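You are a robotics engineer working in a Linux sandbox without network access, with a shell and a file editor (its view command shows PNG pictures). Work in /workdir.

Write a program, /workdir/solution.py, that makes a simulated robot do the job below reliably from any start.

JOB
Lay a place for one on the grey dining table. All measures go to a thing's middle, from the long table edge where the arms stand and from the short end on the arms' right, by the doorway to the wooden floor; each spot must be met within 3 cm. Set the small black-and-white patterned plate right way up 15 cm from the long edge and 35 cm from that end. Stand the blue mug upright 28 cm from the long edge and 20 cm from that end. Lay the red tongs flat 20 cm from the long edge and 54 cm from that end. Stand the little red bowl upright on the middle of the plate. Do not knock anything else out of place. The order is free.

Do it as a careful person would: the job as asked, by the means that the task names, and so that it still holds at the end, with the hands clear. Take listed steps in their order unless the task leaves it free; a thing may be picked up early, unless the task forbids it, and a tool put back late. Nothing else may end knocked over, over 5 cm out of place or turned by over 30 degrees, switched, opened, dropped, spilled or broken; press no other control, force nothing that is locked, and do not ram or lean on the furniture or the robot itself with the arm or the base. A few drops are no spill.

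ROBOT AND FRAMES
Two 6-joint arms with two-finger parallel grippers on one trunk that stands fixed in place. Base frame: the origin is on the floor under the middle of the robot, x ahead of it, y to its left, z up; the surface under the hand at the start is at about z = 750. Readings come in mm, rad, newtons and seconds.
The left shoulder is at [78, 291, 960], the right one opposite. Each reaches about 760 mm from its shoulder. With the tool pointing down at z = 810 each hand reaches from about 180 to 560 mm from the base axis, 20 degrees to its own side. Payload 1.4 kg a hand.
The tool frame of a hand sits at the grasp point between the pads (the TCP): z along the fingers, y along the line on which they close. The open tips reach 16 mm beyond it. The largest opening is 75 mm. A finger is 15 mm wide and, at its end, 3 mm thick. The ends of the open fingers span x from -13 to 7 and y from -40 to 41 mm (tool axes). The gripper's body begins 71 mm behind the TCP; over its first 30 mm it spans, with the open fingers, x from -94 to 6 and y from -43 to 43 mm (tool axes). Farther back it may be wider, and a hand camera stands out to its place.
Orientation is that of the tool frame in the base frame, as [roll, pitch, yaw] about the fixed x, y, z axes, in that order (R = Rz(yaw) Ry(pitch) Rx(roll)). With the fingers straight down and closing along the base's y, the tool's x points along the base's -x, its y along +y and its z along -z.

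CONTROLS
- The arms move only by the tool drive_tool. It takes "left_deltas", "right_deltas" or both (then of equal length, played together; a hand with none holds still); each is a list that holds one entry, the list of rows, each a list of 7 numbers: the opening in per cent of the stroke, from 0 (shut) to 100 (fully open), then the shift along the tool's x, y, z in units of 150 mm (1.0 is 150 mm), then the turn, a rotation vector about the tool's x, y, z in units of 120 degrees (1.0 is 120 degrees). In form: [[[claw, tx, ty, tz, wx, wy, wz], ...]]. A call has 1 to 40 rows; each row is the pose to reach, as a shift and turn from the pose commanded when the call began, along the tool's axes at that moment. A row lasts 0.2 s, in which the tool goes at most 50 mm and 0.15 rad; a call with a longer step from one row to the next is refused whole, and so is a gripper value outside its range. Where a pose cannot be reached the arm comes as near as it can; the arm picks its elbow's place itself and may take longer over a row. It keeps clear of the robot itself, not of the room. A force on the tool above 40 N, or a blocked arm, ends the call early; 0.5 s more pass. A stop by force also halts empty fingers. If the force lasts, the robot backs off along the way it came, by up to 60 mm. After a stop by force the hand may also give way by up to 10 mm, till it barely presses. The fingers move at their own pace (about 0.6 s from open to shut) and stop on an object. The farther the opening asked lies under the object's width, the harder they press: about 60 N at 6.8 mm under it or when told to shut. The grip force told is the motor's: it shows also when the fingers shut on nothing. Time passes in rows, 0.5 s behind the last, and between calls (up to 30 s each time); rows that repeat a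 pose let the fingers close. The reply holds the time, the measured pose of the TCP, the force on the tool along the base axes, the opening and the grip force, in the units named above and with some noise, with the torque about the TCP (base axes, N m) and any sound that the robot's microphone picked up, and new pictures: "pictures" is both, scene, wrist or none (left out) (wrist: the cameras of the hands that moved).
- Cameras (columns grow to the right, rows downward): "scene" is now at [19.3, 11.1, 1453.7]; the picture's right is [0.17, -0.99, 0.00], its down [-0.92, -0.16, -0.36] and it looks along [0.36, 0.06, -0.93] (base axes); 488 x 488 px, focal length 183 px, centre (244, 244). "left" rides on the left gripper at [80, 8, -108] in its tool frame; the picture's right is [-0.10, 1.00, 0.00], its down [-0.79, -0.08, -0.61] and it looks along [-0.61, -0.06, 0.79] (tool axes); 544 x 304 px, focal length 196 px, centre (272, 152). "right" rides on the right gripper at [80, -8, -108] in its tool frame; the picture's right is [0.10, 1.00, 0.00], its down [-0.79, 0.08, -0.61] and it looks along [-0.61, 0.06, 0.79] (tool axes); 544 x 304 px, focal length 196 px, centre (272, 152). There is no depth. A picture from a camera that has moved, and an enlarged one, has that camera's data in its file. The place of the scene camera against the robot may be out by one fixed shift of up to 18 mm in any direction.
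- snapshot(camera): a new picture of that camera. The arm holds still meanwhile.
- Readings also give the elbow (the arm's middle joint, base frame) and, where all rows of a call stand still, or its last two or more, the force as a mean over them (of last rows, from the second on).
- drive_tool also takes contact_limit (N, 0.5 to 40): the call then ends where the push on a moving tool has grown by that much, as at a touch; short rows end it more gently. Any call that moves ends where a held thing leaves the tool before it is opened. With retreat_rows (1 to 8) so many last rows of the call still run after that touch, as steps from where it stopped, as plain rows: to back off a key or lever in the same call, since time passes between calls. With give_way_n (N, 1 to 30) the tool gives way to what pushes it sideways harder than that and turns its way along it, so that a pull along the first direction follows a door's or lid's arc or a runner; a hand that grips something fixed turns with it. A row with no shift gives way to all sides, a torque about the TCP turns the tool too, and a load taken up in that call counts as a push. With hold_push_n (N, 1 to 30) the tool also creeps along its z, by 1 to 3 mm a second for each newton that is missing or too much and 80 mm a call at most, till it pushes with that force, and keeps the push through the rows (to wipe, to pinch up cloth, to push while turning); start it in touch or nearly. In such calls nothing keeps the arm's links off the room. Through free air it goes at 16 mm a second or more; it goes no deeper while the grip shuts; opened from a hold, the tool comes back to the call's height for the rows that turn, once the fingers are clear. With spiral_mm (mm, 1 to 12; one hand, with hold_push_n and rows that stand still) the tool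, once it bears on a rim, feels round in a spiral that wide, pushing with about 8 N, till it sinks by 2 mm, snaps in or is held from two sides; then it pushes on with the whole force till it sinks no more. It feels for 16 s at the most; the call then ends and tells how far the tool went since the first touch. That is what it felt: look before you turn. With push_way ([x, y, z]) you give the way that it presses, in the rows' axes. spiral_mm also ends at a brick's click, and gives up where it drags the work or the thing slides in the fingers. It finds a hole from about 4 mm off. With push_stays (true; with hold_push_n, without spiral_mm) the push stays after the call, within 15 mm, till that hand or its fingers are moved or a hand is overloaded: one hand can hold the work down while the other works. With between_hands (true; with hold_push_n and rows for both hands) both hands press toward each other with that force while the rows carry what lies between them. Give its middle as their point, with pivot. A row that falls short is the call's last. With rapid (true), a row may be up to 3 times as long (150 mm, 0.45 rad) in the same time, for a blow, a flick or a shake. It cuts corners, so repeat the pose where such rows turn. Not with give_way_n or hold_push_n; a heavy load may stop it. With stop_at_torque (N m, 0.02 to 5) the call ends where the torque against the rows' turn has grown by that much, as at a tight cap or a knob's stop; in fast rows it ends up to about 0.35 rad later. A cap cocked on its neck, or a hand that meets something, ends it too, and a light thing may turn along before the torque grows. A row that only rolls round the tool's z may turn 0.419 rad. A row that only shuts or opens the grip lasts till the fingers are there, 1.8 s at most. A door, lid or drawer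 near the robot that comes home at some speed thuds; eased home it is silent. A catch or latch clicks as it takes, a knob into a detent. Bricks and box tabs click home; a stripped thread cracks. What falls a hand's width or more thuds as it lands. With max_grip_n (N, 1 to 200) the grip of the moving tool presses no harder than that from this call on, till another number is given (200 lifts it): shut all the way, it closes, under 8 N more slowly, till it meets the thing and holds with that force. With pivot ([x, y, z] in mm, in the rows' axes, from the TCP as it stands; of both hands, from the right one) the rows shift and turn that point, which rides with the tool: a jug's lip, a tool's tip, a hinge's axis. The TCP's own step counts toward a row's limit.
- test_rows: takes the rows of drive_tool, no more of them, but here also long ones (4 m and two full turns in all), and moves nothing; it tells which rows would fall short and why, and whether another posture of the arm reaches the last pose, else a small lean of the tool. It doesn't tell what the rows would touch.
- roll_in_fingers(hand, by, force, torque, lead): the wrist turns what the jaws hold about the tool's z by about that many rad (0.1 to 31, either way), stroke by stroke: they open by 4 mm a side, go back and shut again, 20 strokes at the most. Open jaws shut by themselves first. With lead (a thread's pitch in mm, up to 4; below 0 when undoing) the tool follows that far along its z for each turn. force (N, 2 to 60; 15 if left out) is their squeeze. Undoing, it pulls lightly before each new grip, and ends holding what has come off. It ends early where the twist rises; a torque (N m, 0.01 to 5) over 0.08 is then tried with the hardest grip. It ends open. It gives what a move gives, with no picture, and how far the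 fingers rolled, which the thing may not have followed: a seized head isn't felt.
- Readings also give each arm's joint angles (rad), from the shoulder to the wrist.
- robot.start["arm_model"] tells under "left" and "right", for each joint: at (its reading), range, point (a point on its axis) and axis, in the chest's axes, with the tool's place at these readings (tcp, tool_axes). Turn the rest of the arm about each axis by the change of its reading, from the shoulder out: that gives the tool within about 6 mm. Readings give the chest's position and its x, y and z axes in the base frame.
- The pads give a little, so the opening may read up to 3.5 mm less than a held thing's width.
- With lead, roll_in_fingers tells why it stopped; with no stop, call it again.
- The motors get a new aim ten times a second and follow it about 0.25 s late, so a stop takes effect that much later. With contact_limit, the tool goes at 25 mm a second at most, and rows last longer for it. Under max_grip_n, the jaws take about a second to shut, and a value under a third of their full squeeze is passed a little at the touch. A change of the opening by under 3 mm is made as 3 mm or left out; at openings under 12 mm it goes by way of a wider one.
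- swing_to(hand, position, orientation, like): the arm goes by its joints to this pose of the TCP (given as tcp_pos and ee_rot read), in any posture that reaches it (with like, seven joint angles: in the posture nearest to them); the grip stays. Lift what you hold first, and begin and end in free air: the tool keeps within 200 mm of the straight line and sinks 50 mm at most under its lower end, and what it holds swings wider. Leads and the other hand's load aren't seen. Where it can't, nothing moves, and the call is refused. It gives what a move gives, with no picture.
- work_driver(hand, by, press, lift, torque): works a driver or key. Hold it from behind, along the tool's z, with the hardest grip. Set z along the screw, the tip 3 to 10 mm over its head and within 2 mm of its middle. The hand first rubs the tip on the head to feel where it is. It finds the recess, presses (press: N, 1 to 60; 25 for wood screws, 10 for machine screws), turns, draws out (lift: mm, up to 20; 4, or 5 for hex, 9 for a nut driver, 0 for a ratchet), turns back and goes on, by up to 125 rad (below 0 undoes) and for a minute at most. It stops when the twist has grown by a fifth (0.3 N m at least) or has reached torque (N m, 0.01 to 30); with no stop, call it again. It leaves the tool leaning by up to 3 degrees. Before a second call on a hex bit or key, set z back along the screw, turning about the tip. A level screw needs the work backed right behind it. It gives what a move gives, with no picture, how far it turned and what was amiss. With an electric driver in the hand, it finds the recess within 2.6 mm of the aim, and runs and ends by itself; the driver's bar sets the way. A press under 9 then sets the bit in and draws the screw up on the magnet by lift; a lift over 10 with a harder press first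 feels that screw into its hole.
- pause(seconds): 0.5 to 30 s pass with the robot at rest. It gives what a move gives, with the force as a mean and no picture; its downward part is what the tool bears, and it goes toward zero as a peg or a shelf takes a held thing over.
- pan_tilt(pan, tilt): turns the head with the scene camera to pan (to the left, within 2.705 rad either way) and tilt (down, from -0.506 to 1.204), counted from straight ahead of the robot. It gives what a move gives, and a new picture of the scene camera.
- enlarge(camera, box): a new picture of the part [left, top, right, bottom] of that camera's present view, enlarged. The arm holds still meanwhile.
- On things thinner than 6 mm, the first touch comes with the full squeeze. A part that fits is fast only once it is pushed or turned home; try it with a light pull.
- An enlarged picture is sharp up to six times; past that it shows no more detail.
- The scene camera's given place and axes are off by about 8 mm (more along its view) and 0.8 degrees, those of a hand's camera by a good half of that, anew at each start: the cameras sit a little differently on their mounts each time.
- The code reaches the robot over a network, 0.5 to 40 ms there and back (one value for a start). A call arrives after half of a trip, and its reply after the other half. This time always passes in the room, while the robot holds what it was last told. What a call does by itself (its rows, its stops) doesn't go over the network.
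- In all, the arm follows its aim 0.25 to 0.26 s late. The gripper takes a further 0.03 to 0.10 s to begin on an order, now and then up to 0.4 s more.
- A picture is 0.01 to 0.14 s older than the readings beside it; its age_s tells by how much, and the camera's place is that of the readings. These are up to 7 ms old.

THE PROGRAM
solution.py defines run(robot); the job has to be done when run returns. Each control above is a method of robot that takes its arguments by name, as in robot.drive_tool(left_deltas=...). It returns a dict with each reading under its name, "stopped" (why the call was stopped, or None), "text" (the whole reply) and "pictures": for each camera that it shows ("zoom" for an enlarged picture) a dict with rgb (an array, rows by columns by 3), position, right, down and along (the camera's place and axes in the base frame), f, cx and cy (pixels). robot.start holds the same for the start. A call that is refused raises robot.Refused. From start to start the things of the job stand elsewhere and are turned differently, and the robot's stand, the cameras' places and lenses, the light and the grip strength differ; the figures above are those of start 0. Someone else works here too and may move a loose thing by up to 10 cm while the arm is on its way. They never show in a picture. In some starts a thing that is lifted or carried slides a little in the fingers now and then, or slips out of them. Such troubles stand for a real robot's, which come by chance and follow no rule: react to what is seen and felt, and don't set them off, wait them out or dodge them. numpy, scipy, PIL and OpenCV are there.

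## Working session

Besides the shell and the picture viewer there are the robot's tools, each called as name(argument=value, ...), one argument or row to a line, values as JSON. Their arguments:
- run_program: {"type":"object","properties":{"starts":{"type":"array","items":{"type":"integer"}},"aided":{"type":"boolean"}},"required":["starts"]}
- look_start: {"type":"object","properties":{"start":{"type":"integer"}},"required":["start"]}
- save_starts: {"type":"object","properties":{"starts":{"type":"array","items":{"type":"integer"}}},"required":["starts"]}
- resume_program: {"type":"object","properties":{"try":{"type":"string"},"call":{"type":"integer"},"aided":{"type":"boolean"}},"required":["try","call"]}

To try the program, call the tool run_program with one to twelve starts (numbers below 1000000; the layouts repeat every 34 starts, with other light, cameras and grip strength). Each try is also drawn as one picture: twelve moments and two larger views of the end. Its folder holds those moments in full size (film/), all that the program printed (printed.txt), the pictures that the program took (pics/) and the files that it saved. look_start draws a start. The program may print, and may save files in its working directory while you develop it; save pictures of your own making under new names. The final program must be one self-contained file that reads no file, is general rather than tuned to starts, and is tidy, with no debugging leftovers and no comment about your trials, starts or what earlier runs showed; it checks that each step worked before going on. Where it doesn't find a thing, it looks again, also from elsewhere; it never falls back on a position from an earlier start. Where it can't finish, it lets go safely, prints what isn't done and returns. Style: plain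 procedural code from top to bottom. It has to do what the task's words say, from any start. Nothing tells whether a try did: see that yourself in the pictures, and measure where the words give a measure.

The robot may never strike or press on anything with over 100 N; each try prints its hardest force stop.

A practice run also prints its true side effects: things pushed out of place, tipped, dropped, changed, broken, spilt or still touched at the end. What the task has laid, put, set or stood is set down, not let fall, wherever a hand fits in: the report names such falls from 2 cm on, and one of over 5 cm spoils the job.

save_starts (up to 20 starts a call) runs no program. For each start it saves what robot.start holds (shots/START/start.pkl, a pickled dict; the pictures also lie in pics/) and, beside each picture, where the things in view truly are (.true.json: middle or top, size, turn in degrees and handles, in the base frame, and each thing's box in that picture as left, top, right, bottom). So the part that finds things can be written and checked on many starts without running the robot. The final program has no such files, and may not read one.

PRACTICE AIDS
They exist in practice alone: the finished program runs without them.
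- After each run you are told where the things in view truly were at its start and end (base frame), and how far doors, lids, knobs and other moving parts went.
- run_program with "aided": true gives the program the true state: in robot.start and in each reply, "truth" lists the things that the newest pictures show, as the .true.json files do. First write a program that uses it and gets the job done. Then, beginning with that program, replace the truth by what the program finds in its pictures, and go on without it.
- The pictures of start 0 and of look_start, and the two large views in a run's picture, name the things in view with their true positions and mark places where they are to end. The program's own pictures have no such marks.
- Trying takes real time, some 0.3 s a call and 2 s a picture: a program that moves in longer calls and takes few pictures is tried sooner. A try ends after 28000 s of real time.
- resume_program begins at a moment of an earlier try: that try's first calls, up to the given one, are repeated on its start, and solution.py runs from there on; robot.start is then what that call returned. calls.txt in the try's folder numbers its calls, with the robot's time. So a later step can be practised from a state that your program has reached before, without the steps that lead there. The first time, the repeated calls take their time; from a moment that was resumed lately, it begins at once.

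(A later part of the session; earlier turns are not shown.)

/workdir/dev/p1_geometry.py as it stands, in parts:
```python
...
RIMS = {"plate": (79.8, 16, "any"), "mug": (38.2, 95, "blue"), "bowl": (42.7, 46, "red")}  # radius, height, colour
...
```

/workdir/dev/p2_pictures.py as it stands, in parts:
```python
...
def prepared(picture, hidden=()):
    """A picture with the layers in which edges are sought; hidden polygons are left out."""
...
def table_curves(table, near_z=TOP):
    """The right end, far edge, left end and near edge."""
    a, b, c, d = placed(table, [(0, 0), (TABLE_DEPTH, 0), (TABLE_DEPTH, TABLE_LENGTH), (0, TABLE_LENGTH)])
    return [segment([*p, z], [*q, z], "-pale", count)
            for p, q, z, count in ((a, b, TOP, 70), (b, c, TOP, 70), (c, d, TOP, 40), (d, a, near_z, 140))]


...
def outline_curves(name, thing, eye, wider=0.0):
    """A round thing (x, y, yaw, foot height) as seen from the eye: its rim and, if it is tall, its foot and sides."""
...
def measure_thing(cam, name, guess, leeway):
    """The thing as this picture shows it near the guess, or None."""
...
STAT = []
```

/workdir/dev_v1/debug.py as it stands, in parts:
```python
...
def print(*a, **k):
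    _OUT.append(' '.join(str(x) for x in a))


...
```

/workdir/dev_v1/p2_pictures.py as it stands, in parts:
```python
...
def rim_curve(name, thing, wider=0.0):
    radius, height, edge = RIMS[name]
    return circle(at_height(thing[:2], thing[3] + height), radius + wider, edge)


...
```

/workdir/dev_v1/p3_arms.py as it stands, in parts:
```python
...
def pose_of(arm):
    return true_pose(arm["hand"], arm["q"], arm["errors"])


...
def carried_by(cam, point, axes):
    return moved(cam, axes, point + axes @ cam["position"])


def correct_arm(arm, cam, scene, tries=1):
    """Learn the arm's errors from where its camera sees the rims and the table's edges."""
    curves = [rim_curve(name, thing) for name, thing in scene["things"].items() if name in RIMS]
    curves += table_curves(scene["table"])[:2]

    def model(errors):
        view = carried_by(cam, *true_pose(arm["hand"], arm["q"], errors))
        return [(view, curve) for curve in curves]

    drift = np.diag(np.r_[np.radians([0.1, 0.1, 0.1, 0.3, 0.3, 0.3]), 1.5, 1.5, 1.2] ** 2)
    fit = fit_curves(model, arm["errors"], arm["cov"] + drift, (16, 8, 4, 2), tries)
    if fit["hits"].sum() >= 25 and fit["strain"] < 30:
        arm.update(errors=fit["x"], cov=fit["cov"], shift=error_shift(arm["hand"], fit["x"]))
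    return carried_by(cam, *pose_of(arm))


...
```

View /workdir/pics/a.png

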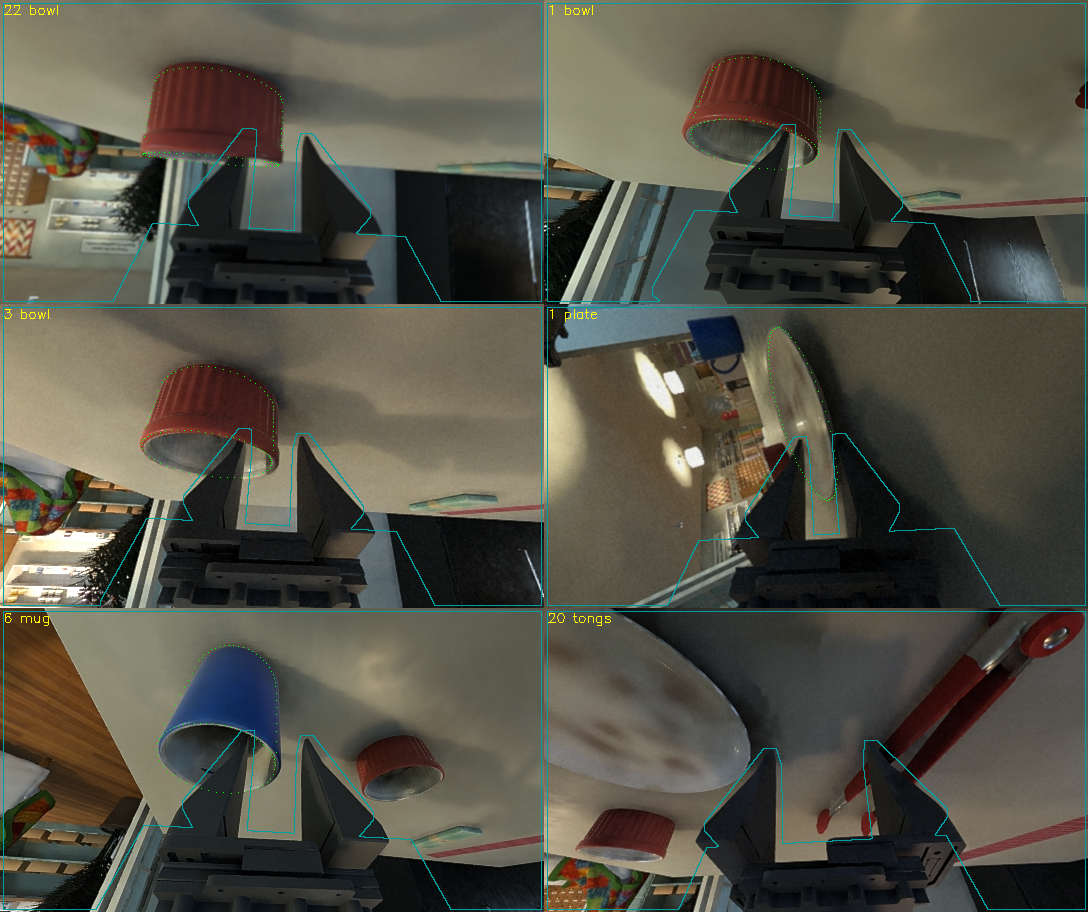

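```bash
cd /workdir; python - <<'E'
p='/workdir/dev/p3_arms.py'; s=open(p).read()
s=s.replace('''    curves = [rim_curve(name, thing) for name, thing in scene["things"].items() if name in RIMS]
    curves += table_curves(scene["table"])[:2]
''','''    eye = carried_by(cam, *pose_of(arm))["position"]
    curves = [curve for name, thing in scene["things"].items() if name in RIMS for curve in outline_curves(name, thing, eye)]
    curves += table_curves(scene["table"])[:2]
''').replace("sees the rims and the table's edges","sees the round things and the table's edges")
open(p,'w').write(s)
E
cat > dev/t1.py <<'E'
exec(open('/workdir/dev/lib.py').read())
import re
def prep(c):
    p=prepared(c); p['clear']=c['clear']; return p
for f in sorted(glob.glob('/workdir/runs/010_start*')):
    L=pickle.load(open(f+'/log.pkl','rb')); tr=open(f+'/trace.txt').read().split('PLAN ')[1:]
    for blk in tr:
        name=blk.split()[0]; looks=[int(v) for v in re.findall(r'look (\d+)',blk)][:3]
        if not looks: continue
        sc=[l for l in L[:looks[0]] if l['tag']=='survey'][-1]; things=sc['things']
        l=L[looks[0]]; arm=dict(hand=l['hand'],errors=l['errors'],cov=l['cov']); out=[]
        for i,tries in zip(looks,(10,3,1)):
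            l=L[i]; arm['q']=l['q']; p0=pose_of(arm)[0]
            v=correct_arm(arm,prep(l['cam']),sc,tries)
            m=measure_thing(v,name,things[name],15); st=STAT[-1]
            out.append(('ok ' if m is not None else 'NO ')+f'{pose_of(arm)[0]-p0} '+(f'{st[0]:.2f} {st[1][:2]}' if name=='tongs' else f'{st[0].sum()}/{st[1].sum()} {st[2][:2]-things[name][:2]}'))
        print(f[-7:],name,' | '.join(out[1:]))
E
python dev/t1.py | sort -k2,2 -s | cut -c1-130
```

```text
_start0 bowl ok [-0.9 -2.4 -1.2] 46/70 [-0.   0.1] | ok [ 0.8  0.  -1.5] 41/84 [-0.3  0.9]
_start1 bowl ok [ 0.2 -0.1 -0.1] 64/94 [ 0. -0.] | ok [-0.1  2.3 -0.6] 40/84 [-1.  -0.1]
start11 bowl 
start18 bowl ok [-3.2  3.5 -0.6] 52/74 [ 0.1 -0.2]
start18 bowl ok [-0.5  1.2 -0.2] 54/73 [ 0. -0.] | ok [ 1.2 -0.3  0.1] 36/80 [-0.2 -0. ]
_start2 bowl NO [ 0.3 -0.  -0.2] 0/0 [0. 0.]
_start2 bowl 
start20 bowl ok [-1.6 -2.5 -0.6] 71/89 [ 0. -0.] | ok [ 1.  -0.3  0.9] 57/87 [-0.1 -0.1]
start22 bowl ok [-0.1 -0.3 -0. ] 48/71 [-0.3  0. ] | NO [ 0.6 -1.   1. ] 35/85 [-2.5  1.2]
start27 bowl ok [-2.2 -0.4 -1. ] 58/80 [ 0.2 -0. ] | ok [ 0.2 -1.2  0. ] 47/84 [-0.1  0.3]
_start3 bowl ok [-0.4 -1.  -1.5] 59/85 [ 0.3 -0. ] | NO [ 0.9 -1.5 -0.1] 33/85 [-1.   0.5]
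_start6 bowl ok [-0.6 -0.7 -0.3] 60/87 [ 0.  -0.1] | ok [0.8 0.  0.3] 48/80 [-0.7 -0.5]
_start9 bowl ok [0.  1.1 0.2] 60/82 [-0.1 -0.1] | ok [ 2.3 -1.2  0.7] 46/84 [-1.1 -0.2]
_start0 mug NO [0.8 1.1 0.5] 4/90 [-1.4 -0.6]
_start0 mug ok [ 0.2  0.2 -0.2] 74/91 [0.1 0.1] | ok [ 0.  -0.1 -0.1] 59/83 [0.4 0.2]
_start1 mug ok [0.3 0.7 0.4] 68/90 [-0.1 -0. ] | ok [-0.3  0.7  0.1] 62/82 [ 0.3 -0. ]
start11 mug ok [-0.2  0.   1.1] 66/90 [ 0. -0.] | ok [-0.2 -1.6  0.5] 72/84 [0.1 0.2]
start13 mug ok [ 0.5 -0.2  0.2] 56/88 [0.2 0.1] | ok [ 0.9 -0.3  0. ] 61/86 [0.4 0.2]
start13 mug ok [ 0.   0.1 -0.2] 59/94 [-0.  0.] | ok [0.5 0.2 0.1] 63/94 [0.1 0.2]
start13 mug ok [ 0.1  0.1 -0.1] 71/94 [-0.1  0. ] | ok [0.6 0.5 0.1] 68/94 [-0.2  0.1]
start18 mug ok [ 0.6 -0.3  0.1] 65/91 [0.1 0.3] | ok [ 0.7 -0.1 -0.2] 61/83 [0.1 0.5]
_start2 mug ok [0.4 0.6 0.3] 62/88 [0.1 0.1] | ok [ 0.  -0.2 -0.2] 59/88 [0.1 0.1]
_start2 mug ok [ 0.  -0.1 -0.3] 65/94 [0.3 0.2]
_start2 mug ok [-0.3 -0.6 -0.1] 64/94 [0.3 0.4]
start20 mug ok [0.7 1.8 0.7] 61/91 [-0.5 -0.3] | ok [0.2 0.5 0.1] 43/83 [ 1.4 -0.4]
start22 mug ok [0.1 1.  0.1] 45/90 [0.  0.1] | ok [-0.3 -0.1  0.4] 46/83 [-0.2 -0.2]
start27 mug ok [ 1.7 -0.5  0.3] 67/88 [0.4 0. ] | ok [ 1.  -0.8  0.1] 53/84 [0.5 0. ]
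_start3 mug ok [-0.4  0.5 -0. ] 69/91 [ 0.2 -0.1] | ok [ 0.1 -0.1 -0.9] 62/82 [ 0.5 -0.1]
_start6 mug NO [-0.3  1.1  0.3] 4/90 [-1.3 -4. ]
_start6 mug ok [1.9 0.3 0.5] 56/87 [-0.2  0.1] | ok [ 0.3 -0.   0. ] 40/81 [-0.1  0. ]
_start6 mug ok [-0.6  1.   0.8] 61/90 [-0.1 -0.1] | ok [ 0.2 -2.6  0.6] 54/84 [ 0.8 -0.2]
_start9 mug ok [0.6 1.9 0.8] 61/90 [0.1 0.1] | ok [ 1.4 -0.9  0. ] 56/82 [0.2 0.6]
_start0 plate ok [-0.1  0.2  0.2] 40/67 [ 0.3 -0.6] | ok [0.5 0.2 0.1] 44/60 [ 0.  -0.1]
_start1 plate ok [0.3 0.9 0.9] 36/68 [-0.2 -1.4] | ok [ 1.2  0.6 -1.3] 49/63 [-0.4 -0.3]
start11 plate ok [0.8 0.7 0.2] 54/64 [ 0.2 -0.3] | ok [ 0.4  0.6 -0.5] 40/60 [ 0.1 -0. ]
start13 plate ok [0.6 0.  0.7] 39/68 [0.1 0. ] | ok [ 0.5 -0.1  0. ] 42/64 [-0.2  0.1]
start18 plate ok [ 0.8 -0.  -0.4] 57/65 [ 0.3 -0.2] | ok [ 0.   0.8 -0.5] 46/64 [ 0.4 -0.1]
_start2 plate ok [ 0.7  0.1 -0.2] 44/68 [-0.1 -0.4] | ok [ 0.2  0.7 -0.6] 53/67 [-0.5 -1.3]
start20 plate ok [0.2 1.1 0.3] 42/68 [ 0.1 -3.8] | ok [ 1.3  0.7 -0.9] 44/63 [-1.4 -4. ]
start22 plate ok [-0.   0.8 -0.8] 41/68 [ 0.1 -0.6] | ok [0. 0. 0.] 37/69 [-3.5  4.2]
start27 plate ok [-0.2 -0.5  0.2] 45/68 [-0.2  0.4] | ok [-1.3 -0.4 -0.2] 44/64 [0.5 0.2]
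_start3 plate ok [1.  0.4 0.6] 58/67 [0. 0.] | ok [-0.3 -0.1  0.1] 40/60 [0. 0.]
_start6 plate ok [ 0.7  0.5 -1.3] 42/67 [0. 1.] | ok [ 1.9 -0.1 -0.9] 39/67 [-0.5  0.3]
_start9 plate ok [-0.4 -0.2 -0.6] 50/66 [ 0.3 -0.1] | ok [ 1.1  0.4 -1.1] 46/68 [ 0.2 -0.1]
_start0 tongs ok [0.2 0.2 0.2] 1.00 [3. 2.] | ok [-0.3 -0.1  0. ] 0.95 [-1.  1.]
_start1 tongs ok [ 1.8  0.3 -0.2] 0.97 [ 0. -1.] | ok [-0.4  0.1 -0.3] 1.00 [ 1. -2.]
_start1 tongs ok [-0.1  0.2  0.2] 0.96 [0. 3.] | ok [0. 0. 0.] 1.00 [2. 2.]
_start1 tongs ok [ 0.6  0.2 -0.8] 0.96 [2. 0.] | ok [ 0.1  0.1 -0.3] 1.00 [3. 0.]
start11 tongs NO [1.1 0.  0.3] 0.32 [12. 15.]
start11 tongs ok [ 0.3 -0.4  0.3] 1.00 [1. 1.] | ok [-0.2 -0.4  0.5] 1.00 [-1.  2.]
start13 tongs ok [ 0.2 -1.4  0.3] 1.00 [ 0. -1.] | ok [1.5 0.4 0.2] 1.00 [ 0. -1.]
start13 tongs NO [0.4 0.  0.6] 0.12 [ 15. -12.]
start13 tongs ok [ 0.3 -0.1  0.1] 1.00 [ 3. -1.] | ok [0. 0. 0.] 1.00 [3. 0.]
start18 tongs ok [-0.2 -1.   0.8] 1.01 [3. 0.] | ok [-0.2 -0.3  0. ] 0.99 [ 1. -1.]
_start2 tongs ok [ 1.2  0.4 -1.2] 1.02 [2. 0.] | ok [ 0.6  0.4 -0.8] 0.99 [ 0. -2.]
_start2 tongs ok [0.  0.  0.2] 1.00 [-2.  2.] | ok [0. 0. 0.] 1.00 [-1.  0.]
start20 tongs ok [-0.3 -0.1 -0.5] 1.00 [2. 0.] | NO [ 0.7 -1.5  0.9] 0.40 [15.  9.]
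start20 tongs ok [1.1 0.8 0.9] 1.00 [ 2. -2.] | ok [ 0.4  0.2 -0.3] 1.00 [ 1. -1.]
start20 tongs ok [-0.3 -0.6  0.4] 0.99 [1. 5.] | ok [0. 0. 0.] 1.00 [0. 5.]
start22 tongs ok [-0.1  0.2  0.5] 1.01 [ 1. -1.] | ok [0.1 0.7 1.3] 0.99 [ 4. -1.]
start27 tongs ok [ 0.2  0.3 -0.7] 0.95 [ 0. -1.] | ok [ 0.  -0.9  0.4] 1.00 [0. 0.]
start27 tongs ok [-0.2  0.5 -0.2] 0.96 [4. 1.] | NO [0. 0. 0.] 0.00 [-14.  15.]
start27 tongs ok [-0.3  0.4  0.4] 0.94 [4. 3.] | ok [-0.4 -0.1  0.9] 0.91 [1. 4.]
_start3 tongs NO [-0.4 -2.  -0. ] 0.27 [-15. -15.]
_start3 tongs ok [ 0.9  0.5 -0.2] 1.00 [ 0. -1.] | ok [ 0.3  0.1 -0.2] 1.00 [ 1. -1.]
_start3 tongs ok [0. 0. 0.] 1.00 [5. 4.] | ok [0. 0. 0.] 0.98 [2. 4.]
_start6 tongs ok [-0.5 -0.5  0.4] 1.02 [-1. -1.] | ok [0. 0. 0.] 1.02 [-4. -3.]
_start9 tongs ok [-0.7  0.2 -0.4] 1.01 [2. 1.] | ok [ 0.2 -0.   0.1] 0.99 [-1.  3.]
```

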